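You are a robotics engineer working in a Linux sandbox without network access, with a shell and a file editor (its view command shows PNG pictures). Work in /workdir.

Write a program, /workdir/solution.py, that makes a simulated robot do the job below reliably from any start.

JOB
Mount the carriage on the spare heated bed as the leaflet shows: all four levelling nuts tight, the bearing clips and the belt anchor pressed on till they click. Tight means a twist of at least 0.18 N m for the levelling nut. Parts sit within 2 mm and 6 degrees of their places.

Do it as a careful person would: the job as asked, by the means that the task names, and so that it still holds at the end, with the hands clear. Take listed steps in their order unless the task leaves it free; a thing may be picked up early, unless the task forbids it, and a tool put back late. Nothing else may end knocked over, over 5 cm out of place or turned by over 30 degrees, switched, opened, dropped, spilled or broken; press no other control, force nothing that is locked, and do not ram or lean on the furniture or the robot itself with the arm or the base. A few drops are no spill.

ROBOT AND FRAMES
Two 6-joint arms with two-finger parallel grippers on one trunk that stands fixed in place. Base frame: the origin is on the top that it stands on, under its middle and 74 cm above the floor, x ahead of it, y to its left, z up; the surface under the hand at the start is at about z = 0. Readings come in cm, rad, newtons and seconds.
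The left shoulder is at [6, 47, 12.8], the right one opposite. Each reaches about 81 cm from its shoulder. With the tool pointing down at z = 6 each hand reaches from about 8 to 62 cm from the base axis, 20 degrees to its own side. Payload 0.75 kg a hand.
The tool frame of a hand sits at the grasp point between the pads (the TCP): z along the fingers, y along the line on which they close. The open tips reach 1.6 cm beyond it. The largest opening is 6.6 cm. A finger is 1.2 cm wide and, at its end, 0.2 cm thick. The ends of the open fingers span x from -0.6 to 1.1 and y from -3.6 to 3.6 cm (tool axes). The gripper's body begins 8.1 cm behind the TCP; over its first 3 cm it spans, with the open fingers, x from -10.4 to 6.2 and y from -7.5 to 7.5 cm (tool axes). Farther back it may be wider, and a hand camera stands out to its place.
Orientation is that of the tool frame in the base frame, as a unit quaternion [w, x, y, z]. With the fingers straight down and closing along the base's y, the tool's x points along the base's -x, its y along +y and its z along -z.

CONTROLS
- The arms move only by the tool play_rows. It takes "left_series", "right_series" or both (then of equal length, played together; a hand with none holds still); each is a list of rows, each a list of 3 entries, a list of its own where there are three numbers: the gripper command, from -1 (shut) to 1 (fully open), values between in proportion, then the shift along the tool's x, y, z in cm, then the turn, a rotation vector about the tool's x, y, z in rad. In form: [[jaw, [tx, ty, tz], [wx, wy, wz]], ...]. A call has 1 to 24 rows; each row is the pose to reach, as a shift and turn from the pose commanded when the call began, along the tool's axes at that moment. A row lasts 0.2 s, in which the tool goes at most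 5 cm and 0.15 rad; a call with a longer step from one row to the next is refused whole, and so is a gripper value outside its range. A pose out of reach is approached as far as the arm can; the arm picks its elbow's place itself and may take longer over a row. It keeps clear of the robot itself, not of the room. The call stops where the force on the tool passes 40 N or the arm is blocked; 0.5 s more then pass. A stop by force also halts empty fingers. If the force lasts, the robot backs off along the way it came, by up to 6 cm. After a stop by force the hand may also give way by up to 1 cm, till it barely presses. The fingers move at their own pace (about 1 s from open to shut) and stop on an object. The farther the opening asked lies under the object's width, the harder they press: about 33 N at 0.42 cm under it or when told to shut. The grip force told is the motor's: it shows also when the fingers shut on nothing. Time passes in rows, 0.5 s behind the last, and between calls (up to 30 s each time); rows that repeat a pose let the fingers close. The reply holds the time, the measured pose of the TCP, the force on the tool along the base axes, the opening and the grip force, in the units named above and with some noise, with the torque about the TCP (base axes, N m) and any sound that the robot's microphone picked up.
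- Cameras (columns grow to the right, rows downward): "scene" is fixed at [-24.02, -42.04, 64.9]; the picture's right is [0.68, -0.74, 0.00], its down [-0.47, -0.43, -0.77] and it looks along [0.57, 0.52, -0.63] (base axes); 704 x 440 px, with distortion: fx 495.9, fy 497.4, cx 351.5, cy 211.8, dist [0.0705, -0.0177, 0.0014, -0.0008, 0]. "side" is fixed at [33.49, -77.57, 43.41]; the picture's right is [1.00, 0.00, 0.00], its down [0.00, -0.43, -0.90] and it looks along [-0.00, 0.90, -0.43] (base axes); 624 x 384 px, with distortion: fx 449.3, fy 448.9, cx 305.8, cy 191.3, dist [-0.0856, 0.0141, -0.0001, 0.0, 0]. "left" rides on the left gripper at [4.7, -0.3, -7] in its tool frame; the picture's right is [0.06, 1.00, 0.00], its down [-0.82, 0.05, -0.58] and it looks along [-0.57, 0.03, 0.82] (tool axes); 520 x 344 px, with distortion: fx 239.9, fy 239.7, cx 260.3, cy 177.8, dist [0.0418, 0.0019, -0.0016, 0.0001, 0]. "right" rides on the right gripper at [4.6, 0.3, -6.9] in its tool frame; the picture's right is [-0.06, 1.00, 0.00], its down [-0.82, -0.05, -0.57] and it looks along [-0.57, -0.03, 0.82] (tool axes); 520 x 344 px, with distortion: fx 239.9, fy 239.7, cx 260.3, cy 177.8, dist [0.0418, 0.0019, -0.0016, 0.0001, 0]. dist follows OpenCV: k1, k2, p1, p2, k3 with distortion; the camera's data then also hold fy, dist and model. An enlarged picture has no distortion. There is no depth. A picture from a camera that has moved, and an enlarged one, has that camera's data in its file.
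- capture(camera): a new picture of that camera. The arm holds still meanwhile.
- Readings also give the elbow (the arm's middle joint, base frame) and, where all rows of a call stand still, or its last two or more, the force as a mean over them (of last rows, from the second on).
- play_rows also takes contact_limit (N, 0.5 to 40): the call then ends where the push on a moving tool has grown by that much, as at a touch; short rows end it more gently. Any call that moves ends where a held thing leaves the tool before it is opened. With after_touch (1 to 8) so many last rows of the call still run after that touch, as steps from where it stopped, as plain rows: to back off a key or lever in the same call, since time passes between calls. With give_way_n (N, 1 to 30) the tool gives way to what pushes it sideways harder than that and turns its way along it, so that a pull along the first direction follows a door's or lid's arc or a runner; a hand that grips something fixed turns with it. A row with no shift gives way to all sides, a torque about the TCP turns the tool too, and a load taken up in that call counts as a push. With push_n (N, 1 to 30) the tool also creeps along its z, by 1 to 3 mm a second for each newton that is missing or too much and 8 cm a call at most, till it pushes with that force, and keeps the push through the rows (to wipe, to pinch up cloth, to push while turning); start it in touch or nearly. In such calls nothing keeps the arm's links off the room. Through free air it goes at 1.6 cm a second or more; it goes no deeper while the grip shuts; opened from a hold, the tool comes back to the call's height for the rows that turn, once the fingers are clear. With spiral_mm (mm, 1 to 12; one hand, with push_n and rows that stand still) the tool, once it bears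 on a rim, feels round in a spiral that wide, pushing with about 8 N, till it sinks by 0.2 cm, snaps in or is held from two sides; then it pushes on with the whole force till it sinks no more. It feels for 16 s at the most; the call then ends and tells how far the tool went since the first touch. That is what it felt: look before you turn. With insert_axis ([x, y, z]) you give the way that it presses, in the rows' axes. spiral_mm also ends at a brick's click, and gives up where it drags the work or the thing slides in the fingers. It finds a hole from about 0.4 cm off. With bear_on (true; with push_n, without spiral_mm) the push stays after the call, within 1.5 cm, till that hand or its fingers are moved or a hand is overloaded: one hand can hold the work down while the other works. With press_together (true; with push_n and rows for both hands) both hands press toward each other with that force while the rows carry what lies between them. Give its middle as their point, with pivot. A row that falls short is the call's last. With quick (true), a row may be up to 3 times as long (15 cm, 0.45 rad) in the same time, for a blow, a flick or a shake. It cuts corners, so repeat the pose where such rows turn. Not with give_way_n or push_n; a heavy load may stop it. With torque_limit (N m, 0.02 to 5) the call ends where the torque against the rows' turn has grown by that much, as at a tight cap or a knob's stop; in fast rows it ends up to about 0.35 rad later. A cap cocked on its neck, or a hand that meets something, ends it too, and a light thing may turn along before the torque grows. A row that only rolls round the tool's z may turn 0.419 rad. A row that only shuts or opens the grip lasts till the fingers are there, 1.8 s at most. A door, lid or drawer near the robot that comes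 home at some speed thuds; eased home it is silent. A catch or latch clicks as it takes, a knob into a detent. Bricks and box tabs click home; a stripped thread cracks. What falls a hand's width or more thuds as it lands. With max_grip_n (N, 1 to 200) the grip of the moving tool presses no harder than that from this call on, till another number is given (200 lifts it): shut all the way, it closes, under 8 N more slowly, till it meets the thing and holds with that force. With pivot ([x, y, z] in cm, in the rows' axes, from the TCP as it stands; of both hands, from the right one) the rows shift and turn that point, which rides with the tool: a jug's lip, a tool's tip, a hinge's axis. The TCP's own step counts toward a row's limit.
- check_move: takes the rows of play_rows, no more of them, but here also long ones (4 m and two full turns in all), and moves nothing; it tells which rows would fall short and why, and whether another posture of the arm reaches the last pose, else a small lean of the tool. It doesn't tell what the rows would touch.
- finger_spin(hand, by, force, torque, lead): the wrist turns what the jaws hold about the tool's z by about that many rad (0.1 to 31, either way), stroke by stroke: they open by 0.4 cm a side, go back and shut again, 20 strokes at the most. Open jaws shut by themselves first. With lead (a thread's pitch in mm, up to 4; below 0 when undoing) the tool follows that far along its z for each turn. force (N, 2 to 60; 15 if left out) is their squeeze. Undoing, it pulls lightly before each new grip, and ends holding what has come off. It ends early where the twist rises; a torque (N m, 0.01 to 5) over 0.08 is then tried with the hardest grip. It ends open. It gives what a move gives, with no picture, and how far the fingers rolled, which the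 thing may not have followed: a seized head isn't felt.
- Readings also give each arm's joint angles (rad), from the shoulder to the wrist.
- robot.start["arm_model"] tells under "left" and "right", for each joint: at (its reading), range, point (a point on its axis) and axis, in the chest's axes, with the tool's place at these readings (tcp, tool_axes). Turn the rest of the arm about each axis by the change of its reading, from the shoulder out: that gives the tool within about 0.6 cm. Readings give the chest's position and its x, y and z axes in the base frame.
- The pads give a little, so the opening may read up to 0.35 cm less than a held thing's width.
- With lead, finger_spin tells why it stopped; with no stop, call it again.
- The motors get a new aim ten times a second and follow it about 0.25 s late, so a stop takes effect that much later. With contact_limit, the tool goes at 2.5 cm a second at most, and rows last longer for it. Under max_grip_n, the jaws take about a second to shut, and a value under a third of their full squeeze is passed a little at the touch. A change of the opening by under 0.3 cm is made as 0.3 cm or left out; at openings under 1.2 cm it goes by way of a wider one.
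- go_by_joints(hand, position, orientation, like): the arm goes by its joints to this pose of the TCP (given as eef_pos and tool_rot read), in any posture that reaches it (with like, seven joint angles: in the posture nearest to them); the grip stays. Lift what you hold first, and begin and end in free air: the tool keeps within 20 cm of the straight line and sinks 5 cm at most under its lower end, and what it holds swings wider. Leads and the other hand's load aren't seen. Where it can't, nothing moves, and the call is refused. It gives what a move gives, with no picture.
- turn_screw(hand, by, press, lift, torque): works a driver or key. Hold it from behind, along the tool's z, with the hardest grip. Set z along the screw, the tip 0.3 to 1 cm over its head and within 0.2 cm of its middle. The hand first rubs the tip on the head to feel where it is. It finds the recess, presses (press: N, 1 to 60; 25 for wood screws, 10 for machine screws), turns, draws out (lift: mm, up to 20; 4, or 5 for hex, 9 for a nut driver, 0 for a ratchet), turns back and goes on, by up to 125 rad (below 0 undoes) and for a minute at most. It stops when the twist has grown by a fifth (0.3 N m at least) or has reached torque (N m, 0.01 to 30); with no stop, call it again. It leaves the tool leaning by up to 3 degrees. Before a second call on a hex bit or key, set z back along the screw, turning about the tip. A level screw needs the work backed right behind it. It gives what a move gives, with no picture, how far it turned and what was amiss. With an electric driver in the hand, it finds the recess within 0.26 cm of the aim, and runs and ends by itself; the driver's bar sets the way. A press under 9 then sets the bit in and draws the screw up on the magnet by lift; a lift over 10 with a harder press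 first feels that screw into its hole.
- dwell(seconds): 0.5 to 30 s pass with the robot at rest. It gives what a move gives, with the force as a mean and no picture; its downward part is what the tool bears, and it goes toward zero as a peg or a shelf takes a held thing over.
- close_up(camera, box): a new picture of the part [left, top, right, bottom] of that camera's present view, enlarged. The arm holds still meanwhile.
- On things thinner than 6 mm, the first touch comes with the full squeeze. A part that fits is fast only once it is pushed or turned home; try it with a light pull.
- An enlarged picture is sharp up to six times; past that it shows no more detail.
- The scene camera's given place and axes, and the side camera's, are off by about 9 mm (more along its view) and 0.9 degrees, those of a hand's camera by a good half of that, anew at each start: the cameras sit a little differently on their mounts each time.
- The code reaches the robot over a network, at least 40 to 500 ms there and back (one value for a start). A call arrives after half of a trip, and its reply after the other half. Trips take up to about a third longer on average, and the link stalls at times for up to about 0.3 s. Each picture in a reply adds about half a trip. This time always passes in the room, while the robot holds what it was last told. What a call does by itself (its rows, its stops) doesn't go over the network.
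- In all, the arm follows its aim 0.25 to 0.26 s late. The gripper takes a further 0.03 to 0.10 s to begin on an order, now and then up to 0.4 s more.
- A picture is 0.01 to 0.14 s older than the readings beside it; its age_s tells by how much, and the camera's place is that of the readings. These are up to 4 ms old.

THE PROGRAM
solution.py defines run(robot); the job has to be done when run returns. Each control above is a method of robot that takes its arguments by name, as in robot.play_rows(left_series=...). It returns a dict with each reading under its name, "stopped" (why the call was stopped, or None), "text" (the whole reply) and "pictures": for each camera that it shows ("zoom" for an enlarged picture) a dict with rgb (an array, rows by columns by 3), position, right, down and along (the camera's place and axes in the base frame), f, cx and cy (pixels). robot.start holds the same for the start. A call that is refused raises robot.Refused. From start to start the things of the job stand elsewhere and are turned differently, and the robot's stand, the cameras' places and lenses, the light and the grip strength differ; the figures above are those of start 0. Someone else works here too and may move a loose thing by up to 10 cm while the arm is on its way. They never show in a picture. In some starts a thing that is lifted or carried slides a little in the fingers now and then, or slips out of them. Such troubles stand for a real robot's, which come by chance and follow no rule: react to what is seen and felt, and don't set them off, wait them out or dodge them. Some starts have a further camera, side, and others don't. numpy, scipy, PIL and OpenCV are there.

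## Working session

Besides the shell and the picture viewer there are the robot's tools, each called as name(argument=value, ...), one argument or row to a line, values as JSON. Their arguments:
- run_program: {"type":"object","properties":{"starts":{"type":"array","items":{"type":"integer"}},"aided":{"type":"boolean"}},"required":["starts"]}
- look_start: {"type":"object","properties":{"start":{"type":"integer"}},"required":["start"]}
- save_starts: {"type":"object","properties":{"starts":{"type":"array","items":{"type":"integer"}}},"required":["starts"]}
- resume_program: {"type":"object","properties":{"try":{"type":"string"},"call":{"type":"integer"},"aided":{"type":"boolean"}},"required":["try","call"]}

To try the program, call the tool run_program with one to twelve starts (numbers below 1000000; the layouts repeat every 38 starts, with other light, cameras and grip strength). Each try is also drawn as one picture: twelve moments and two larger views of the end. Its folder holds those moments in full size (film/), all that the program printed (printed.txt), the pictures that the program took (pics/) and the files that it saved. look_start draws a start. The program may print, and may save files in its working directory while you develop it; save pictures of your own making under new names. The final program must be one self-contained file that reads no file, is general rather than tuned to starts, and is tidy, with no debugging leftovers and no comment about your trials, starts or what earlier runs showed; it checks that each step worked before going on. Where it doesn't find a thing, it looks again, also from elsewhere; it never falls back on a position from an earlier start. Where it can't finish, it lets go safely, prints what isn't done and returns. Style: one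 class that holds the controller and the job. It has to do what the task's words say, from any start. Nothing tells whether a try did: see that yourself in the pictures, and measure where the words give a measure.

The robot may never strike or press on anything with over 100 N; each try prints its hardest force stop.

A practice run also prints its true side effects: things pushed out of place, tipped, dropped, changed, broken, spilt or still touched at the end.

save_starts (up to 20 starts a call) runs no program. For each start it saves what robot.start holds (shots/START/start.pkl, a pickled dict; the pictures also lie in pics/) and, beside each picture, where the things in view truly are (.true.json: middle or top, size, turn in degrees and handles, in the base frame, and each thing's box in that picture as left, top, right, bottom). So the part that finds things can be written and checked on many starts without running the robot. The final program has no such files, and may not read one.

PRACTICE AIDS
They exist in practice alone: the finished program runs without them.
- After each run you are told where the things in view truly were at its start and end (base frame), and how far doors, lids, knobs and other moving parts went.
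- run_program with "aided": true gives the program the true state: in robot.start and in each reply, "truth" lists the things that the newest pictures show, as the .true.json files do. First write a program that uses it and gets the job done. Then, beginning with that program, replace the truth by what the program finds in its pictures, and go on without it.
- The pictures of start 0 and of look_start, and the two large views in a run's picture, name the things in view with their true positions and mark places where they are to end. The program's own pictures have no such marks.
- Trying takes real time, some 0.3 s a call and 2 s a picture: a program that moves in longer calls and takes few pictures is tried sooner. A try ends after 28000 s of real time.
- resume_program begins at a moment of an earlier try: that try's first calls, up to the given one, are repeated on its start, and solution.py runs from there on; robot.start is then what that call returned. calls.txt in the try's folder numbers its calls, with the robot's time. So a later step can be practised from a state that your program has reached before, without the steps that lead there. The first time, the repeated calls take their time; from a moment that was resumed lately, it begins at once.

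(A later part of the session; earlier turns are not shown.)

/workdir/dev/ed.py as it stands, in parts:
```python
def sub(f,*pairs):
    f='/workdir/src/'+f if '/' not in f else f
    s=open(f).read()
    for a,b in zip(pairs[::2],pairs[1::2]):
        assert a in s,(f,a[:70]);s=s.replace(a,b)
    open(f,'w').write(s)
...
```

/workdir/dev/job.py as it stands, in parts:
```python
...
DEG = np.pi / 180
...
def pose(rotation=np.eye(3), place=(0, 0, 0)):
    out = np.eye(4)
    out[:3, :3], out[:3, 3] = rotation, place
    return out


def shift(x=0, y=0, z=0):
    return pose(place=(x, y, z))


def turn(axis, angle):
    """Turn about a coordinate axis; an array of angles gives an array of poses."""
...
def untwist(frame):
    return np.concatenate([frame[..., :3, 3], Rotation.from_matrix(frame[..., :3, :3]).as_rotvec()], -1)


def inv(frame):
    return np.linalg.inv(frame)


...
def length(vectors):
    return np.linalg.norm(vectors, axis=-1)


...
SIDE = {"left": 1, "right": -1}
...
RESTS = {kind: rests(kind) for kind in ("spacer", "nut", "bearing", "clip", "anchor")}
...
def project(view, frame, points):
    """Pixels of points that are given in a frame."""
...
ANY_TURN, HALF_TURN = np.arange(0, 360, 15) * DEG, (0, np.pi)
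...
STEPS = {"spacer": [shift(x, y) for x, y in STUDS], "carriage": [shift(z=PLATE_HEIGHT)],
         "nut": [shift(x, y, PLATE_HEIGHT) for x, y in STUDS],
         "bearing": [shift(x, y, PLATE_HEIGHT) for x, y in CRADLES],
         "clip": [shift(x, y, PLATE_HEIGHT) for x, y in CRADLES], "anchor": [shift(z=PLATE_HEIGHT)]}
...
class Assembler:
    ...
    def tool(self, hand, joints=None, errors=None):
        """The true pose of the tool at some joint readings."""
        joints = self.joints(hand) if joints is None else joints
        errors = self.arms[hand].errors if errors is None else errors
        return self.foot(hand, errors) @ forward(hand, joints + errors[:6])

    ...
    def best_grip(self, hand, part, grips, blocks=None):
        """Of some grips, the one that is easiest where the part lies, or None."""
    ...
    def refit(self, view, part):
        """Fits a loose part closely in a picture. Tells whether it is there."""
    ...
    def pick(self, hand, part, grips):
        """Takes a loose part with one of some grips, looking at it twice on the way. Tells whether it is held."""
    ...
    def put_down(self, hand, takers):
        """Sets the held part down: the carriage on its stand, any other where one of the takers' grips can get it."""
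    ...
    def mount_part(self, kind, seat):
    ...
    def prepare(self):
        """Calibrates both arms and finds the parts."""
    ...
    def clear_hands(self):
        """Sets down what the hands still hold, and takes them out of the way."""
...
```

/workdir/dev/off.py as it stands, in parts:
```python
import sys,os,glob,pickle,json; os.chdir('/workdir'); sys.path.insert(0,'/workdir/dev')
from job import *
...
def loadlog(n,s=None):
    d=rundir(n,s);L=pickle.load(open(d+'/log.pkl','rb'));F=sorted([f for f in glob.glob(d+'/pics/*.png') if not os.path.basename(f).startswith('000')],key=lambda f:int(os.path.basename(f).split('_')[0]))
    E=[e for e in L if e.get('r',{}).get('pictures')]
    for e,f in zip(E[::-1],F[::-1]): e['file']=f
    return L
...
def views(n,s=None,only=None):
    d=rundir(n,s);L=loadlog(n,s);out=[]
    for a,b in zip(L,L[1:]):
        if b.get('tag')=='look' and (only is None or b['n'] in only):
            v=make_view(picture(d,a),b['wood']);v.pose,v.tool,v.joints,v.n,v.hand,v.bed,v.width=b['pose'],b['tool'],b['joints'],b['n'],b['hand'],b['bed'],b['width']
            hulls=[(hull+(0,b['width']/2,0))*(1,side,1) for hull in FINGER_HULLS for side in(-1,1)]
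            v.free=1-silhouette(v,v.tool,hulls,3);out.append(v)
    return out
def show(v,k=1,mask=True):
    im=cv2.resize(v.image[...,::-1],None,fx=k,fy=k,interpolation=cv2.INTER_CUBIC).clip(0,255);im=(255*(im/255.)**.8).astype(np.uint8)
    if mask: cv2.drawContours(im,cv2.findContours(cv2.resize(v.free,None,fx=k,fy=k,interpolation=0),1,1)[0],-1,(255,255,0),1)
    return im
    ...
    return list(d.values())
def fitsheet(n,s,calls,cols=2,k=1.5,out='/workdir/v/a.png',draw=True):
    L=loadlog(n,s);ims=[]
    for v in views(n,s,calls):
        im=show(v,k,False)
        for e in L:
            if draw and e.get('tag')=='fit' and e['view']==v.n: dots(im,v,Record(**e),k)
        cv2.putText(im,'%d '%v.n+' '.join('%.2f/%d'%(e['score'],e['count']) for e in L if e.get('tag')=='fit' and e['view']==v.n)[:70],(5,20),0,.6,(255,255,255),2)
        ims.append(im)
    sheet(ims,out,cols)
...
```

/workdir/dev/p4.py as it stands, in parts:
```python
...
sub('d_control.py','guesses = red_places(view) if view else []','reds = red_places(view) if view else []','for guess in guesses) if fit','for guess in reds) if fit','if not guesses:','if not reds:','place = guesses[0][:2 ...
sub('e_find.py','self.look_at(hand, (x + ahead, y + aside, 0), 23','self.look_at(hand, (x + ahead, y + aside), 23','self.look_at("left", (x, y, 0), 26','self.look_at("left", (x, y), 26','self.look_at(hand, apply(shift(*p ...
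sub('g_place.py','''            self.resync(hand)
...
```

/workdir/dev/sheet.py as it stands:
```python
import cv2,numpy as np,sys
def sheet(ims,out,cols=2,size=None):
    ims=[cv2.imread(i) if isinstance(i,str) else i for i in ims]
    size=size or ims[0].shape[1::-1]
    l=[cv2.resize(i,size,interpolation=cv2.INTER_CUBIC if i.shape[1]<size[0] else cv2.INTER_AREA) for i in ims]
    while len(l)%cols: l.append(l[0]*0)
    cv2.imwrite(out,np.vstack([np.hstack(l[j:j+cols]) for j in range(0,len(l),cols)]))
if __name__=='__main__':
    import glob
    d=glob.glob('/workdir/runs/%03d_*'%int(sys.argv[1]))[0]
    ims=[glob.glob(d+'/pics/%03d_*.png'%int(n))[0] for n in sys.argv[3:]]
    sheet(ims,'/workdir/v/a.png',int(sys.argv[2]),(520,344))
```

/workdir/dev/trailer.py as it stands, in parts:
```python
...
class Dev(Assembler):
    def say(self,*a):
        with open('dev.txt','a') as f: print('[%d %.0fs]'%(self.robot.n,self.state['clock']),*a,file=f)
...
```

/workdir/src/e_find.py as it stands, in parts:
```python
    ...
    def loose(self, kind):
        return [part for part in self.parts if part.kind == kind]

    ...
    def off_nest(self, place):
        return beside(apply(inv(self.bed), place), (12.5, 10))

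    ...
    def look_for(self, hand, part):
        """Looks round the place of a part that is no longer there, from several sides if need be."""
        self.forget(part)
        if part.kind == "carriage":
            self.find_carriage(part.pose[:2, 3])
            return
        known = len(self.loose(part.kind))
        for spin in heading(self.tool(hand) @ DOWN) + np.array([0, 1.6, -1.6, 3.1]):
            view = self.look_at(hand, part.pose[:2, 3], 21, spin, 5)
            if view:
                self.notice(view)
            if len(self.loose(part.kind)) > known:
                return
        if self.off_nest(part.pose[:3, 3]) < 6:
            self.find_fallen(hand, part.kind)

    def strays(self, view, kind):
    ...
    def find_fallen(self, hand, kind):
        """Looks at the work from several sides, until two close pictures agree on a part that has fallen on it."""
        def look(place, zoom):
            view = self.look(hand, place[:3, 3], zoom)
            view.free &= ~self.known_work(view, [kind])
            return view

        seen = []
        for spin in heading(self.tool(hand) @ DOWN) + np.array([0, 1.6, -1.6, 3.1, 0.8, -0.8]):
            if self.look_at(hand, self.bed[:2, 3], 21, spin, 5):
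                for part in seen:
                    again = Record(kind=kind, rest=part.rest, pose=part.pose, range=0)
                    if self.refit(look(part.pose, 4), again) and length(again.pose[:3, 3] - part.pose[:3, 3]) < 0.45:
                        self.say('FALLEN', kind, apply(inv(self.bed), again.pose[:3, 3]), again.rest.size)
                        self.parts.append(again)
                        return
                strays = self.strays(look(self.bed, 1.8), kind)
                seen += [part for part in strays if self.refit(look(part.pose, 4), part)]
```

run_program(
  starts=[5,6,12,20],
  aided=true,
)

```text
start 5: the program ran to its end; ended at 1213 s after 761 calls; force stops 0; side effects: none; picture: runs/053_start5/film.png
truly, at the start (base frame, cm): bed carriage middle [28.6, 55.2, 1.8], turned 32.0 degrees; silicone spacer middle [25.3, -11.2, 0.9], turned 2.0 degrees; linear bearing middle [20.6, -7.7, 0.7], turned 94.0 degrees; silicone spacer middle [21.3, -2.5, 0.9], turned 163.0 degrees; linear bearing middle [40.8, 2.6, 0.7], turned -171.0 degrees; silicone spacer middle [24.9, -5.2, 0.9], turned -104.0 degrees; linear bearing middle [48.9, -19.2, 0.7], turned 32.0 degrees; silicone spacer middle [38.8, -21.7, 0.9], turned 6.0 degrees; linear bearing middle [8.7, -15.8, 0.7], turned -17.0 degrees; levelling nut middle [61.2, -10.2, 0.5], turned -121.0 degrees; levelling nut middle [41.4, -2.9, 0.5], turned 146.0 degrees; levelling nut middle [11.9, -22.6, 0.5], turned 144.0 degrees; levelling nut middle [44.5, 19.0, 0.5], turned -170.0 degrees; bearing clip middle [17.2, -11.6, 1.0], turned -11.0 degrees; bearing clip middle [35.6, 1.7, 1.0], turned 2.0 degrees; bearing clip middle [11.7, 13.2, 1.0], turned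 -64.0 degrees
truly, at the end (base frame, cm): bed carriage middle [29.7, 18.1, 3.6], turned -90.0 degrees; silicone spacer middle [22.2, 8.0, 2.0], turned -7.0 degrees; linear bearing middle [26.5, 9.2, 1.9], turned 78.0 degrees; silicone spacer middle [37.2, 8.1, 2.0], turned -14.0 degrees; linear bearing middle [34.7, 20.0, 1.9], turned 101.0 degrees; silicone spacer middle [22.2, 28.0, 2.0], turned -68.0 degrees; linear bearing middle [32.2, 13.0, 4.3], turned -42.0 degrees; linear bearing middle [8.7, -15.8, 0.7], turned -17.0 degrees; levelling nut middle [61.2, -10.2, 0.5], turned -121.0 degrees; levelling nut middle [41.4, -2.9, 0.5], turned 146.0 degrees; levelling nut middle [21.7, -1.2, 0.5], turned 147.0 degrees; levelling nut middle [25.2, 26.8, 1.6], turned -147.0 degrees; bearing clip middle [17.2, -11.6, 1.0], turned -11.0 degrees; bearing clip middle [26.4, 22.1, 2.6], turned -75.0 degrees; bearing clip middle [15.7, -1.9, 1.0], turned 180.0 degrees; bearing clip middle [19.5, -2.4, 0.8], turned -75.0 degrees
press None stops None

start 6: the program ran to its end; ended at 1981 s after 1086 calls; force stops 0; side effects: none; picture: runs/053_start6/film.png
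truly, at the start (base frame, cm): bed carriage middle [34.2, 38.0, 1.9], turned 124.0 degrees; silicone spacer middle [22.7, 17.6, 0.9], turned 52.0 degrees; linear bearing middle [53.9, -23.7, 0.7], turned 61.0 degrees; silicone spacer middle [23.5, -10.2, 0.9], turned -13.0 degrees; linear bearing middle [49.1, 18.8, 0.7], turned 70.0 degrees; silicone spacer middle [22.9, -14.7, 0.9], turned 71.0 degrees; linear bearing middle [17.8, -6.5, 0.7], turned 21.0 degrees; silicone spacer middle [4.3, -12.5, 0.9], turned 179.0 degrees; linear bearing middle [50.2, -36.9, 0.7], turned -78.0 degrees; levelling nut middle [12.6, 7.4, 0.5], turned 178.0 degrees; levelling nut middle [43.7, -12.9, 0.5], turned 51.0 degrees; levelling nut middle [50.5, 9.5, 0.5], turned -50.0 degrees; levelling nut middle [50.9, -10.3, 0.5], turned 87.0 degrees; bearing clip middle [42.0, -19.5, 1.0], turned -135.0 degrees; bearing clip middle [48.5, 2.0, 1.0], turned 114.0 degrees; bearing clip middle [48.0, -30.9, 1.0], turned 107.0 degrees
truly, at the end (base frame, cm): bed carriage middle [34.7, 8.1, 3.6], turned 90.0 degrees; silicone spacer middle [27.2, 18.1, 2.0], turned 9.0 degrees; linear bearing middle [53.9, -23.7, 0.7], turned 61.0 degrees; silicone spacer middle [27.2, -1.9, 2.0], turned -7.0 degrees; linear bearing middle [34.0, 14.0, 4.2], turned 93.0 degrees; silicone spacer middle [42.2, -2.0, 2.0], turned 112.0 degrees; linear bearing middle [14.3, -6.4, 0.7], turned 57.0 degrees; silicone spacer middle [42.2, 18.1, 2.0], turned 173.0 degrees; linear bearing middle [50.2, -36.9, 0.7], turned -78.0 degrees; levelling nut middle [37.7, 17.8, 1.8], turned 29.0 degrees; levelling nut middle [51.1, -9.3, 1.5], turned -156.0 degrees; levelling nut middle [18.1, 6.0, 0.5], turned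 -80.0 degrees; levelling nut middle [50.9, -10.4, 0.5], turned 87.0 degrees; bearing clip middle [18.3, 0.0, 1.0], turned 0.0 degrees; bearing clip middle [48.5, 2.0, 1.0], turned 114.0 degrees; bearing clip middle [29.0, 10.2, 1.9], turned -108.0 degrees
press None stops None

start 12: the program ran to its end; ended at 1862 s after 1070 calls; force stops 0; side effects: none; picture: runs/053_start12/film.png
truly, at the start (base frame, cm): bed carriage middle [35.5, 48.4, 1.8], turned -72.0 degrees; silicone spacer middle [27.2, -22.8, 0.9], turned 72.0 degrees; linear bearing middle [41.8, 13.6, 0.7], turned 94.0 degrees; silicone spacer middle [19.4, -23.3, 0.9], turned -59.0 degrees; linear bearing middle [42.5, 3.4, 0.7], turned -31.0 degrees; silicone spacer middle [21.3, -0.5, 0.9], turned -42.0 degrees; linear bearing middle [23.1, -4.7, 0.7], turned -1.0 degrees; silicone spacer middle [42.8, -23.2, 0.9], turned -20.0 degrees; linear bearing middle [23.1, -16.9, 0.7], turned 153.0 degrees; levelling nut middle [40.7, -4.3, 0.5], turned 47.0 degrees; levelling nut middle [32.3, 2.4, 0.5], turned -179.0 degrees; levelling nut middle [11.5, -5.5, 0.5], turned 36.0 degrees; levelling nut middle [13.1, 16.4, 0.5], turned -153.0 degrees; bearing clip middle [4.5, -8.6, 1.0], turned 93.0 degrees; bearing clip middle [17.6, 7.1, 1.0], turned 166.0 degrees; bearing clip middle [53.1, -3.7, 1.0], turned -165.0 degrees
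truly, at the end (base frame, cm): 
press None stops None

start 20: the program ran to its end; ended at 1547 s after 984 calls; force stops 0; side effects: none; picture: runs/053_start20/film.png
truly, at the start (base frame, cm): bed carriage middle [26.9, 38.3, 1.7], turned -120.0 degrees; silicone spacer middle [18.2, -21.9, 0.9], turned -116.0 degrees; linear bearing middle [16.2, 2.8, 0.7], turned 64.0 degrees; silicone spacer middle [43.8, -24.3, 0.9], turned -160.0 degrees; linear bearing middle [51.9, 10.8, 0.7], turned -84.0 degrees; silicone spacer middle [17.8, -2.8, 0.9], turned -94.0 degrees; linear bearing middle [39.9, -7.3, 0.7], turned 102.0 degrees; silicone spacer middle [57.3, -21.3, 0.9], turned 112.0 degrees; linear bearing middle [24.5, -21.5, 0.7], turned -91.0 degrees; levelling nut middle [29.5, -22.6, 0.5], turned 95.0 degrees; levelling nut middle [46.1, -8.4, 0.5], turned 101.0 degrees; levelling nut middle [51.0, 4.7, 0.5], turned 8.0 degrees; levelling nut middle [48.2, -18.9, 0.5], turned -8.0 degrees; bearing clip middle [20.7, 12.1, 1.0], turned -127.0 degrees; bearing clip middle [52.5, -11.7, 1.0], turned 118.0 degrees; bearing clip middle [51.8, -31.1, 1.0], turned 145.0 degrees
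truly, at the end (base frame, cm): bed carriage middle [34.7, 8.1, 3.6], turned 90.0 degrees; silicone spacer middle [27.3, -2.0, 2.0], turned -112.0 degrees; linear bearing middle [36.5, -0.8, 1.9], turned 90.0 degrees; silicone spacer middle [27.2, 18.0, 2.0], turned -71.0 degrees; linear bearing middle [51.9, 10.8, 0.7], turned -84.0 degrees; silicone spacer middle [42.2, -1.9, 2.0], turned -62.0 degrees; linear bearing middle [27.3, 2.3, 4.1], turned -90.0 degrees; silicone spacer middle [42.2, 18.1, 2.0], turned 125.0 degrees; linear bearing middle [24.5, -21.5, 0.7], turned -91.0 degrees; levelling nut middle [27.6, -6.5, 0.5], turned 104.0 degrees; levelling nut middle [46.1, -8.4, 0.5], turned 101.0 degrees; levelling nut middle [48.1, 16.5, 0.5], turned -107.0 degrees; levelling nut middle [48.2, -18.9, 0.5], turned -8.0 degrees; bearing clip middle [18.0, 1.9, 1.0], turned 29.0 degrees; bearing clip middle [52.5, -11.7, 1.0], turned 118.0 degrees; bearing clip middle [51.8, -31.1, 1.0], turned 145.0 degrees
press None stops None
```

```bash
cd /workdir; for s in 5 6 12 20; do echo "## $s"; grep "DROP\|FALLEN\|LOST\|TABLE\|RESCUED\|STUCK\|EXC\|ASTRAY\|missed\|NOTE\|Error" runs/053_start$s/dev.txt | cut -c1-110 | tr '\n' ' ' | sed 's/\[[0-9]* [0-9]*s\] DROP/\n&/g; s/ [0-9]*s\]/]/g; s/  */ /g'; echo; done
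```

```text
## 5
[275] NOTE play_rows {'stopped': 'stopped in row 5 (left hand): the held thing left the tool; the command 
[345] DROP nut [-13.17 8.59 6.72] [347] TABLE nut 
[370] DROP bearing [ 2.05 -4.85 6.36] [372] TABLE bearing 
[392] DROP clip [3.86 2.78 6.32] [433] LOST clip 
[484] DROP anchor [-3.14 2.77 6.3 ] [531] LOST anchor 
[552] DROP bearing [-6.77 3.88 6.61] [578] FALLEN bearing [ 2.07 -4.94 0.04] [1.51 2.36 1.51] [578] STUCK bearing GAVE UP 
[598] DROP clip [3.55 0.07 6.47] [620] FALLEN clip [3.73 0.03 2.14] [2.88 1.6 1.88] [636] RESCUED clip 
[667] DROP nut [8.79 4.63 6.93] [702] FALLEN nut [8.75 4.64 0.07] [3.35 3.35 1. ] [702] STUCK nut GAVE UP 
[756] DROP bearing [-5.72 -2.24 6.45] [758] TABLE bearing 
## 6

[281] DROP nut [-11.57 -7.63 6.86] [318] LOST nut 
[343] DROP bearing [5.89 1.09 6.28] [370] FALLEN bearing [5.93 0.91 2.2 ] [1.51 2.36 1.51] [403] FALLEN bearing [5.99 0.68 2.19] [1.51 2.36 1.51] [434] FALLEN bearing [6.02 0.75 2.19] [1.51 2.36 1.51] [466] FALLEN bearing [5.84 0.69 2.21] [1.51 2.36 1.51] [466] STUCK bearing GAVE UP 
[517] DROP clip [1.99 6.37 6.24] [557] LOST clip 
[610] DROP anchor [-0.47 0.85 6.16] [659] LOST anchor 
[678] DROP bearing [-6.35 -0.84 6.3 ] [688] TABLE bearing 
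[739] DROP clip [ 3.07 -0.54 6.16] [762] FALLEN clip [ 3.15 -0.6 2.15] [2.88 1.6 1.88] [803] RESCUED clip 
[832] DROP nut [ 9.42 -6.09 6.99] [854] FALLEN nut [ 9.91 -2.86 0.03] [3.35 3.35 1. ] [878] RESCUED nut 
[912] DROP bearing [-9.47 2.09 6.55] [987] FALLEN bearing [6.23 0.59 2.19] [1.51 2.36 1.51] [1021] FALLEN bearing [5.9 0.67 2.21] [1.51 2.36 1.51] [1051] FALLEN bearing [-9.53 2.04 -0. ] [1.51 2.36 1.51] [1070] RESCUED bearing 
## 12

[336] DROP nut [-1.69 16.56 2.13] [339] TABLE nut 
[376] DROP bearing [-7.5 3.71 6.75] [402] FALLEN bearing [-10.37 3.73 0.02] [1.51 2.36 1.51] [449] RESCUED bearing 
[485] DROP clip [-5.54 -4.82 6.52] [530] LOST clip 
[549] DROP anchor [-3.17 -0.78 6.46] [570] FALLEN anchor [-3.19 -0.87 2.18] [2.48 1.88 2.18] [585] RESCUED anchor 
[617] DROP bearing [-7.56 -0.65 6.62] [643] FALLEN bearing [-7.6 -0.6 0.01] [1.51 2.36 1.51] [694] RESCUED bearing 
[762] DROP clip [-5.22 3.52 6.48] [790] FALLEN clip [-4.98 3.51 2.14] [2.88 1.6 1.88] [805] RESCUED clip [831] NOTE play_rows {'stopped': 'stopped in row 2 (left hand): the held thing left the tool; the comman 
[839] DROP nut [ 9.28 -6.12 7.15] [861] FALLEN nut [ 9.24 -3.16 0.07] [3.35 3.35 1. ] [907] RESCUED nut 
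[939] DROP bearing [-5.74 3.72 6.46] [999] FALLEN bearing [-5.74 3.84 2.2 ] [1.51 2.36 1.51] [999] STUCK bearing GAVE UP 
[1019] DROP anchor [-0.22 0.09 6.34] [1067] LOST anchor 
## 20

[386] DROP nut [ 9.46 -7.79 6.8 ] [388] TABLE nut 
[409] DROP bearing [-5.21 -2.88 6.4 ] [450] FALLEN bearing [-5.05 -2.99 2.2 ] [1.51 2.36 1.51] [479] RESCUED bearing 
[517] DROP clip [ 5.32 -3.01 6.51] [538] FALLEN clip [ 5.51 -5.85 2.1 ] [2.88 1.6 1.88] [601] RESCUED clip 
[666] DROP anchor [-2.52 2.82 6.15] [700] FALLEN anchor [-0.97 2.85 0.05] [2.18 1.88 2.48] [700] STUCK anchor GAVE UP 
[723] DROP bearing [-5.67 7.53 6.45] [725] TABLE bearing 
[747] DROP clip [2.95 5.86 6.41] [770] FALLEN clip [ 5.33 -5.91 2.11] [2.88 1.6 1.88] [866] NOTE play_rows {'right hand out of reach, approached as far as the arm can': "row 2 (row 2: the ar [889] RESCUED clip 
[924] DROP nut [-14.54 7.15 7.05] [926] TABLE nut [959] FALLEN bearing [-5.17 -3.06 2.18] [1.51 2.36 1.51] 
[979] DROP bearing [-8.81 -1.74 6.55] [981] TABLE bearing 
```

```bash
cd /workdir/dev; cat > /tmp/p.py <<'E'
import sys; sys.path.insert(0,'/workdir/dev')
from ed import *
sub('e_find.py','''            return
        known = len(self.loose(part.kind))
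''','''            return
        if part.pose[2, 3] > 0.6 and self.off_nest(part.pose[:3, 3]) < 3 and self.find_fallen(hand, part.kind):
            return
        known = len(self.loose(part.kind))
''','''        if self.off_nest(part.pose[:3, 3]) < 6:
            self.find_fallen(hand, part.kind)
''','','''        """Looks at the work from several sides, until two close pictures agree on a part that has fallen on it."""
''','''        """Looks at the work from several sides. Tells whether two close pictures agree on a part that lies on it."""
''','''                        self.parts.append(again)
                        return
''','''                        self.parts.append(again)
                        return True
''','''                seen += [part for part in strays if self.refit(look(part.pose, 4), part)]
''','''                seen += [part for part in strays if self.refit(look(part.pose, 4), part)]
        return False
''')
E
python /tmp/p.py; cat > exp/e11.py <<'E'
def experiment(j):
    j.prepare()
    for kind in ('spacer','carriage'):
        for seat in STEPS[kind]: j.mount_part(kind,seat)
    up,rim=RESTS['nut'];g=j.grips('nut',rim,True)[0]
    grips=[Record(**{**vars(g),'tool':shift(z=0.15)@turn(Z,a)@up.frame@inv(rim.frame)@g.tool,'height':0.3,'style':(-52,0)}) for a in ANY_TURN]
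    for k,seat in enumerate(STEPS['nut']):
        try:
            opts=[(j.best_grip(h,p,grips),h,p) for h in SIDE for p in j.loose('nut')]
            opts=sorted([o for o in opts if o[0]],key=lambda o:o[0].cost)
            if opts:
                _,hand,part=opts[0]
                if j.pick(hand,part,grips):
                    held=j.arms[hand].held
                    a=min(np.arange(0,360,1)*DEG,key=lambda a:length(untwist(inv(up.frame@inv(rim.frame)@g.tool)@turn(Z,-a)@inv(held.offset))[3:]))
                    held.offset,held.rest=held.offset@turn(Z,a)@up.frame@inv(rim.frame),rim
                    j.put_down(hand,{});j.say('RIM',j.parts[-1].pose[:3,3])
                    place=j.parts[-1].pose;keep=j.loose('nut')[:-1]
                    j.parts=[p for p in j.parts if p.kind!='nut']
                    j.look_for(hand,Record(kind='nut',pose=place))
                    j.parts=[p for p in j.parts if p.kind!='nut' or length(p.pose[:2,3]-place[:2,3])<3]
                    j.say('SEEN',len(j.loose('nut')))
                    j.mount_part('nut',seat);j.parts+=[p for p in keep if all(length(p.pose[:2,3]-q.pose[:2,3])>2 for q in j.parts)]
                    continue
            j.say('NO RIM');j.mount_part('nut',seat)
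        except Exception as e: j.say('EXC',traceback.format_exc())
    j.clear_hands()
E
cd ..; ./mk.sh e11
```

```text
1970 dev/job.py
```

run_program(
  starts=[6,12],
  aided=true,
)

```text
start 6: the program ran to its end; ended at 5374 s after 2951 calls; force stops 0; side effects: none; picture: runs/054_start6/film.png
truly, at the start (base frame, cm): bed carriage middle [34.2, 38.0, 1.9], turned 124.0 degrees; silicone spacer middle [22.7, 17.6, 0.9], turned 52.0 degrees; linear bearing middle [53.9, -23.7, 0.7], turned 61.0 degrees; silicone spacer middle [23.5, -10.2, 0.9], turned -13.0 degrees; linear bearing middle [49.1, 18.8, 0.7], turned 70.0 degrees; silicone spacer middle [22.9, -14.7, 0.9], turned 71.0 degrees; linear bearing middle [17.8, -6.5, 0.7], turned 21.0 degrees; silicone spacer middle [4.3, -12.5, 0.9], turned 179.0 degrees; linear bearing middle [50.2, -36.9, 0.7], turned -78.0 degrees; levelling nut middle [12.6, 7.4, 0.5], turned 178.0 degrees; levelling nut middle [43.7, -12.9, 0.5], turned 51.0 degrees; levelling nut middle [50.5, 9.5, 0.5], turned -50.0 degrees; levelling nut middle [50.9, -10.3, 0.5], turned 87.0 degrees; bearing clip middle [42.0, -19.5, 1.0], turned -135.0 degrees; bearing clip middle [48.5, 2.0, 1.0], turned 114.0 degrees; bearing clip middle [48.0, -30.9, 1.0], turned 107.0 degrees
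truly, at the end (base frame, cm): bed carriage middle [34.8, 8.1, 3.5], turned 90.0 degrees; silicone spacer middle [27.2, 18.0, 2.0], turned 2.0 degrees; linear bearing middle [53.9, -23.7, 0.7], turned 61.0 degrees; silicone spacer middle [27.3, -1.9, 2.0], turned -7.0 degrees; linear bearing middle [49.1, 18.8, 0.7], turned 70.0 degrees; silicone spacer middle [42.2, -1.9, 2.0], turned 110.0 degrees; linear bearing middle [17.8, -6.5, 0.7], turned 21.0 degrees; silicone spacer middle [42.3, 18.1, 2.0], turned 145.0 degrees; linear bearing middle [50.2, -36.9, 0.7], turned -78.0 degrees; levelling nut middle [42.2, -1.9, 3.8], turned 5.0 degrees; levelling nut middle [27.2, -1.9, 3.8], turned -49.0 degrees; levelling nut middle [27.2, 18.1, 3.8], turned -90.0 degrees; levelling nut middle [42.2, 18.1, 3.8], turned 29.0 degrees; bearing clip middle [42.0, -19.5, 1.0], turned -135.0 degrees; bearing clip middle [48.5, 2.0, 1.0], turned 114.0 degrees; bearing clip middle [48.0, -30.9, 1.0], turned 107.0 degrees
press None stops None

start 12: the program ran to its end; ended at 2168 s after 1235 calls; force stops 0; side effects: none; picture: runs/054_start12/film.png
truly, at the start (base frame, cm): bed carriage middle [35.5, 48.4, 1.8], turned -72.0 degrees; silicone spacer middle [27.2, -22.8, 0.9], turned 72.0 degrees; linear bearing middle [41.8, 13.6, 0.7], turned 94.0 degrees; silicone spacer middle [19.4, -23.3, 0.9], turned -59.0 degrees; linear bearing middle [42.5, 3.4, 0.7], turned -31.0 degrees; silicone spacer middle [21.3, -0.5, 0.9], turned -42.0 degrees; linear bearing middle [23.1, -4.7, 0.7], turned -1.0 degrees; silicone spacer middle [42.8, -23.2, 0.9], turned -20.0 degrees; linear bearing middle [23.1, -16.9, 0.7], turned 153.0 degrees; levelling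 nut middle [40.7, -4.3, 0.5], turned 47.0 degrees; levelling nut middle [32.3, 2.4, 0.5], turned -179.0 degrees; levelling nut middle [11.5, -5.5, 0.5], turned 36.0 degrees; levelling nut middle [13.1, 16.4, 0.5], turned -153.0 degrees; bearing clip middle [4.5, -8.6, 1.0], turned 93.0 degrees; bearing clip middle [17.6, 7.1, 1.0], turned 166.0 degrees; bearing clip middle [53.1, -3.7, 1.0], turned -165.0 degrees
truly, at the end (base frame, cm): bed carriage middle [29.7, 18.1, 3.5], turned -90.0 degrees; silicone spacer middle [37.3, 28.0, 2.0], turned 46.0 degrees; linear bearing middle [41.8, 13.6, 0.7], turned 94.0 degrees; silicone spacer middle [22.3, 28.1, 2.0], turned 14.0 degrees; linear bearing middle [42.5, 3.4, 0.7], turned -31.0 degrees; silicone spacer middle [37.2, 8.0, 2.0], turned 140.0 degrees; linear bearing middle [23.1, -4.7, 0.7], turned -1.0 degrees; silicone spacer middle [22.2, 8.1, 2.0], turned 22.0 degrees; linear bearing middle [23.1, -16.9, 0.7], turned 153.0 degrees; levelling nut middle [22.3, 28.1, 3.8], turned 101.0 degrees; levelling nut middle [37.3, 28.0, 3.8], turned 73.0 degrees; levelling nut middle [37.2, 8.0, 3.8], turned 143.0 degrees; levelling nut middle [22.2, 8.1, 3.8], turned -105.0 degrees; bearing clip middle [4.5, -8.6, 1.0], turned 93.0 degrees; bearing clip middle [17.6, 7.1, 1.0], turned 166.0 degrees; bearing clip middle [53.1, -3.7, 1.0], turned -165.0 degrees
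press None stops None
```

```bash
cd /workdir; for s in 6 12; do echo "## $s"; awk '/fitted carriage/{f=1} f' runs/054_start$s/dev.txt | grep "RIM\|SEEN\|SEARCH\|found\|picked\|EXC\|ASTRAY\|missed\|NOTE\|Error\|fitted\|AMISS\|ASIDE\|tighten" | sed 's/picked nut \(\[[^]]*\]\).* \([0-9.]* [lr][a-z]* ([^)]*)\).*/picked \1 \2/; s/ [0-9]*s\]/]/; s/  */ /g' | cut -c1-70 | head -70 | tr '\n' ' '; echo; done; cd dev; python - <<'E'
from off import *
for s in (6,12):
    L=loadlog(54,s);T=[e['r']['truth'] for e in L if e.get('r',{}).get('truth')]
    print([(t['centre'],t['tilt']) for t in [t for tt in T[-12:] for t in tt if 'nut' in t['name']][-6:]])
E
```

```text
## 6
[282] == fitted carriage [300] picked [12.39 7.34 0.1 ] 3.19 left (-52, 0) [313] RIM [18.03 4.02 0. ] [316] SEEN 1 [328] found nut [18.07 4.18 0.06] [3.35 1. 3.35] [332] found nut [18.05 4.17 0.15] [3.35 1. 3.35] [334] found nut [18.03 4.18 0.17] [3.35 1. 3.35] [344] missed 0.0 3.3502814508745486 [353] found nut [18.02 4.11 0.17] [3.35 1. 3.35] [355] found nut [18.03 4.11 0.19] [3.35 1. 3.35] [365] picked [18.03 4.11 0.19] 3.3 left (38, 270) [395] picked [18.34 4.13 0.18] 3.28 right (-10, 0) [1369] tighten [-0.03 -0.03 -0.02 -0.03 -0.02 -0. 0.01 0.02 0.02 -0.02 [1727] EXC Traceback (most recent call last):  raise RuntimeError("a nut stays loose on its stud") RuntimeError: a nut stays loose on its stud [1727] NO RIM [1727] SEARCH nut [1773] picked [50.31 9.52 0.11] 3.28 left (-10, 0) [1878] tighten [0.19 0.11 0.27 0.35] 0.41 0.029999999999999805 3.2 0.5 [1880] == fitted nut [1895] picked [ 43.36 -12.85 -0.01] 3.26 right (-52, 0) [1908] RIM [19.79 -0.04 0. ] [1911] SEEN 1 [1914] found nut [19.74 -0.1 0.24] [3.35 1. 3.35] [1918] found nut [19.78 -0.12 0.21] [3.35 1. 3.35] [1920] found nut [19.72 -0.1 0.14] [3.35 1.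 3.35] [1932] missed 2.89 3.3502814508745486 [1940] found nut [19.83 0.08 0.18] [3.35 1. 3.35] [1942] found nut [19.84 0.07 0.09] [3.35 1. 3.35] [1953] NOTE play_rows {'stopped': 'stopped in row 2 (right hand): the  [1954] missed 0.0 3.3502814508745486 [1960] found nut [19.86 0.07 0.14] [3.35 1. 3.35] [1962] found nut [19.85 0.08 0.13] [3.35 1. 3.35] [1970] picked [19.85 0.08 0.13] 3.3 right (38, 270) [1998] picked [ 19.95 -12.02 0.07] 3.29 right (0, 0) [2751] EXC Traceback (most recent call last):  raise RuntimeError("a nut stays loose on its stud") RuntimeError: a nut stays loose on its stud [2751] NO RIM [2751] SEARCH nut [2795] picked [ 50.68 -10.2 0.14] 3.22 right (-10, 0) [2825] picked [17.9 -0.14 0.19] 3.2 left (0, 0) [2945] tighten [0.11 0.13 0.15 0.2 0.28 0.34] 0.4 0.028999999999999693 [2947] == fitted nut 
## 12
[325] == fitted carriage [344] picked [11.54 -5.48 0.05] 3.21 right (-52, 0) [359] RIM [17.94 -2.01 0. ] [362] SEEN 1 [368] found nut [17.93 -2.17 0.23] [3.35 1. 3.35] [375] found nut [17.88 -2.12 0.19] [3.35 1. 3.35] [377] found nut [17.87 -2.1 0.14] [3.35 1. 3.35] [386] missed 0.0 3.3502814508745486 [393] found nut [17.89 -1.95 0.08] [3.35 1. 3.35] [395] found nut [17.87 -1.97 0.02] [3.35 1. 3.35] [404] missed 0.0 3.3502814508745486 [412] found nut [17.91 -1.88 0.11] [3.35 1. 3.35] [414] found nut [17.9 -1.89 0.18] [3.35 1. 3.35] [422] NOTE play_rows {'stopped': 'stopped in row 2 (right hand): the h [424] picked [17.9 -1.89 0.18] 3.2 right (38, 270) [456] picked [15.98 0.09 0.16] 3.28 left (0, 0) [592] tighten [0.06 0.11 0.07 0.16 0.27 0.25 0.18 0.06] 0.12 0.0089999 [602] tighten [0.28 0.34] 0.46 0.02499999999999991 3.21 0.444579948704 [604] == fitted nut [622] picked [40.74 -4.28 0.22] 3.28 right (-52, 0) [636] RIM [17.92 -1.89 0. ] [639] SEEN 1 [645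] found nut [17.94 -2.38 0.1 ] [3.35 1. 3.35] [652] found nut [17.87 -2.26 0.08] [3.35 1. 3.35] [654] found nut [17.91 -2.22 0.11] [3.35 1. 3.35] [665] missed 0.0 3.3502814508745486 [673] found nut [17.87 -2.19 0.09] [3.35 1. 3.35] [675] found nut [17.85 -2.18 0.07] [3.35 1. 3.35] [685] missed 2.3 3.3502814508745486 [693] found nut [17.91 -2.05 0.17] [3.35 1. 3.35] [695] found nut [17.91 -2.08 0.21] [3.35 1. 3.35] [704] picked [17.91 -2.08 0.21] 3.2 right (38, 270) [736] picked [15.8 0.06 0.13] 3.28 left (0, 0) [842] tighten [0.1 0.17 0.29 0.28 0.32] 0.37 0.028999999999999915 3.26 [844] == fitted nut [857] picked [13.15 16.4 0.1 ] 3.2 left (-52, 0) [871] RIM [18.03 2.03 0. ] [874] SEEN 1 [880] found nut [18. 2.13 -0. ] [3.35 1. 3.35] [884] found nut [17.99 2.1 0.04] [3.35 1. 3.35] [886] found nut [17.99 2.13 0.01] [3.35 1. 3.35] [894] NOTE play_rows {'stopped': 'stopped in row 2 (right hand): the h [896] picked [17.99 2.13 0.01] 3.16 right (0, 270) [914] found nut [17.84 0.67 0.13] [3.35 1. 3.35] [916] found nut [17.84 0.64 0.21] [3.35 1. 3.35] [925] picked [17.84 0.64 0.21] 3.23 right (38, 270) [957] picked [15.77 0.01 0.08] 3.26 right (-10, 0) [1088] tighten [0.05 0.09 0.12 0.18 0.27 0.12 0.15 0.29 0.38] 0.49 0.0 [1090] == fitted nut [1090] NO RIM [1104] picked [32.36 2.38 0.2 ] 3.28 left (0, 0) [1229] tighten [0.1 0.23 0.13 0.05 0.29 0.34] 0.44 0.02699999999999991 [1231] == fitted nut 
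[([27.2, 18.1, 3.8], 0), ([42.2, 18.1, 3.8], 0), ([42.2, -1.9, 3.8], 180), ([27.2, -1.9, 3.8], 180), ([27.2, 18.1, 3.8], 0), ([42.2, 18.1, 3.8], 0)]
[([37.2, 8.0, 3.8], 0), ([22.2, 8.1, 3.8], 0), ([22.3, 28.1, 3.8], 0), ([37.3, 28.0, 3.8], 0), ([37.2, 8.0, 3.8], 0), ([22.2, 8.1, 3.8], 0)]
```

```bash
cd /workdir/dev; cat > nf.py <<'E'
from off import *
ims=[]
for s,calls in ((6,(395,1998,1773,2825)),(12,(456,736,957,1104))):
    L=loadlog(54,s);looks=[e['n'] for e in L if e.get('tag')=='look'];R={e['n']:e['r'] for e in L if 'r' in e}
    for c in calls:
        k=max(n for n in looks if n<c);v=views(54,s,[k])[0]
        t=min([t for t in R[k].get('truth',[]) if 'nut' in t['name']],key=lambda t:length(np.array(t['centre'])-v.tool[:3,3]),default=None)
        u,w=np.round(project(v,np.eye(4),t['centre'])).astype(int) if t else (260,172);r=120
        a=np.pad(show(v,1,False),((200,200),(200,200),(0,0)))[w+200-r:w+200+r,u+200-r:u+200+r]
        im=cv2.resize(a,(300,300),interpolation=cv2.INTER_CUBIC);cv2.putText(im,'%d/%d tilt %s'%(s,k,t and t['tilt']),(2,14),0,.5,(255,255,255),1);ims.append(im)
sheet(ims,'/workdir/v/a.png',4)
E
OMP_NUM_THREADS=1 python nf.py; awk -F'[][ ]' '$2>=395 && $2<=560' ../runs/054_start6/dev.txt | grep "stop\|sight\|stroke" | cut -c1-130 | head -24
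```

```text
[414 726s] stop 1.52 [0. 0.] [-0.27  0.02 -1.5 ]
[423 740s] stop 0.86 [ 0.02 -0.06] [-0.03 -0.   -0.87]
[440 766s] sight nut 0.84/270 [-0.01  0.12  0.11  0.01  0.14 -0.  ]
[448 782s] stroke False [ 0.28 -0.04  1.8 ] 2.69 3.28 [-0.06, -0.09, 0.06]
[454 791s] sight nut 0.84/257 [ -0.03   0.12   0.07   0.03   0.12 -89.57]
[468 816s] stroke False [0.32 0.02 2.08] 2.69 3.2 [0.13, -0.08, 0.02]
[474 825s] sight nut 0.82/248 [ -0.01   0.12   0.05   0.3    0.26 -89.57]
[483 842s] stroke False [ 0.17 -0.    1.84] 2.69 3.2 [-0.09, -0.1, 0.06]
[489 852s] sight nut 0.80/245 [ -0.02   0.12   0.08  -0.09   0.38 -89.57]
[499 870s] stroke False [ 0.22 -0.05  2.09] 2.69 3.26 [-0.07, 0.12, 0.08]
[505 880s] sight nut 0.80/256 [  0.06   0.04   0.06   0.52   0.46 -89.57]
[513 895s] stroke False [ 0.24 -0.02  1.98] 2.69 3.28 [-0.19, 0.08, 0.0]
[519 904s] sight nut 0.81/245 [  0.05   0.03   0.07   0.28   0.17 -89.57]
[529 923s] stroke False [0.32 0.   2.18] 2.69 3.2 [0.06, 0.0, 0.08]
[535 932s] sight nut 0.81/255 [ -0.04   0.09   0.06   0.09   0.15 -89.57]
[549 956s] stroke False [-0.11 -0.1   2.1 ] 2.69 3.23 [-0.14, -0.02, 0.08]
[555 966s] sight nut 0.77/232 [  0.12   0.01   0.15   0.58   0.16 -89.57]
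```

View /workdir/v/a.png

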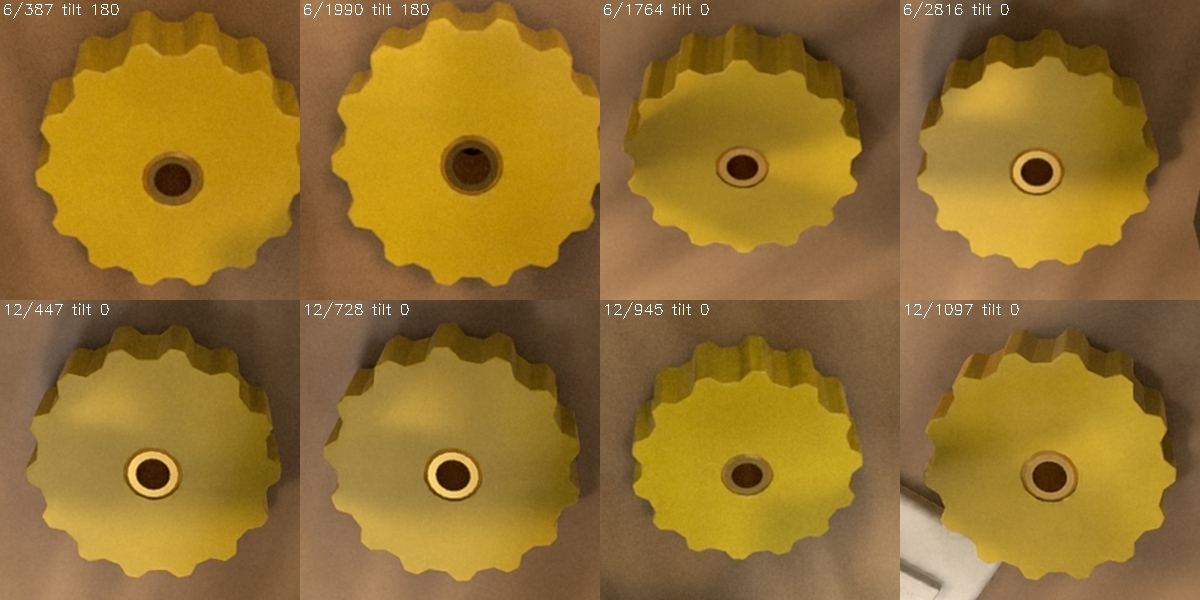

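```bash
cd /workdir/dev; cat > nh.py <<'E'
import glob,re,sys,numpy as np
A=[]
for n in sys.argv[1:]:
  for d in sorted(glob.glob('/workdir/runs/%03d_start*'%int(n))):
    st=0;feel=None
    for l in open(d+'/dev.txt'):
        if 'picked nut' in l: st=1;feel=None
        elif ' picked ' in l: st=0
        if st==1 and ' stop ' in l and float(l.split('stop ')[1].split()[0])<1.07: st=2
        elif st==2 and '  feel' in l: feel=float(l.split('feel ')[1].split()[0])
        elif st==2 and 'sight nut' in l:
            sc=float(l.split('sight nut ')[1].split('/')[0])
            if sc>0.5:
                z=float(l.split('[')[2].replace(']','').split()[2]);A.append((z,feel,d[-12:],l.split()[0]));st=0
Z=np.array([a[0] for a in A]);F=np.array([a[1] for a in A],float)
print(len(A),np.percentile(Z,[0,1,5,50,95,100]),np.nanpercentile(F,[0,1,5,50,95,100]))
print(sorted(A)[:8]);print(sorted([a for a in A if a[1] is not None],key=lambda a:a[1])[:8])
E
python nh.py 45 46 47 48 49 50 52 54
```

```text
292 [0.03   0.3375 0.42   0.49   0.54   0.56  ] [-0.07   -0.0509  0.6565  0.8     0.9     1.26  ]
[(0.03, 0.33, '050_start232', '[641'), (0.08, 0.4, 's/054_start6', '[2029'), (0.11, 0.45, 's/054_start6', '[440'), (0.36, 0.8, '049_start222', '[326'), (0.38, -0.06, '046_start158', '[380'), (0.38, 0.79, '049_start223', '[394'), (0.39, 0.81, '047_start206', '[333'), (0.4, 0.71, '050_start234', '[355')]
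[(0.47, -0.07, '052_start246', '[783'), (0.38, -0.06, '046_start158', '[380'), (0.41, -0.06, '048_start221', '[906'), (0.42, -0.05, 's/045_start0', '[1451'), (0.42, -0.02, '048_start204', '[978'), (0.42, 0.02, '046_start141', '[766'), (0.03, 0.33, '050_start232', '[641'), (0.08, 0.4, 's/054_start6', '[2029')]
```

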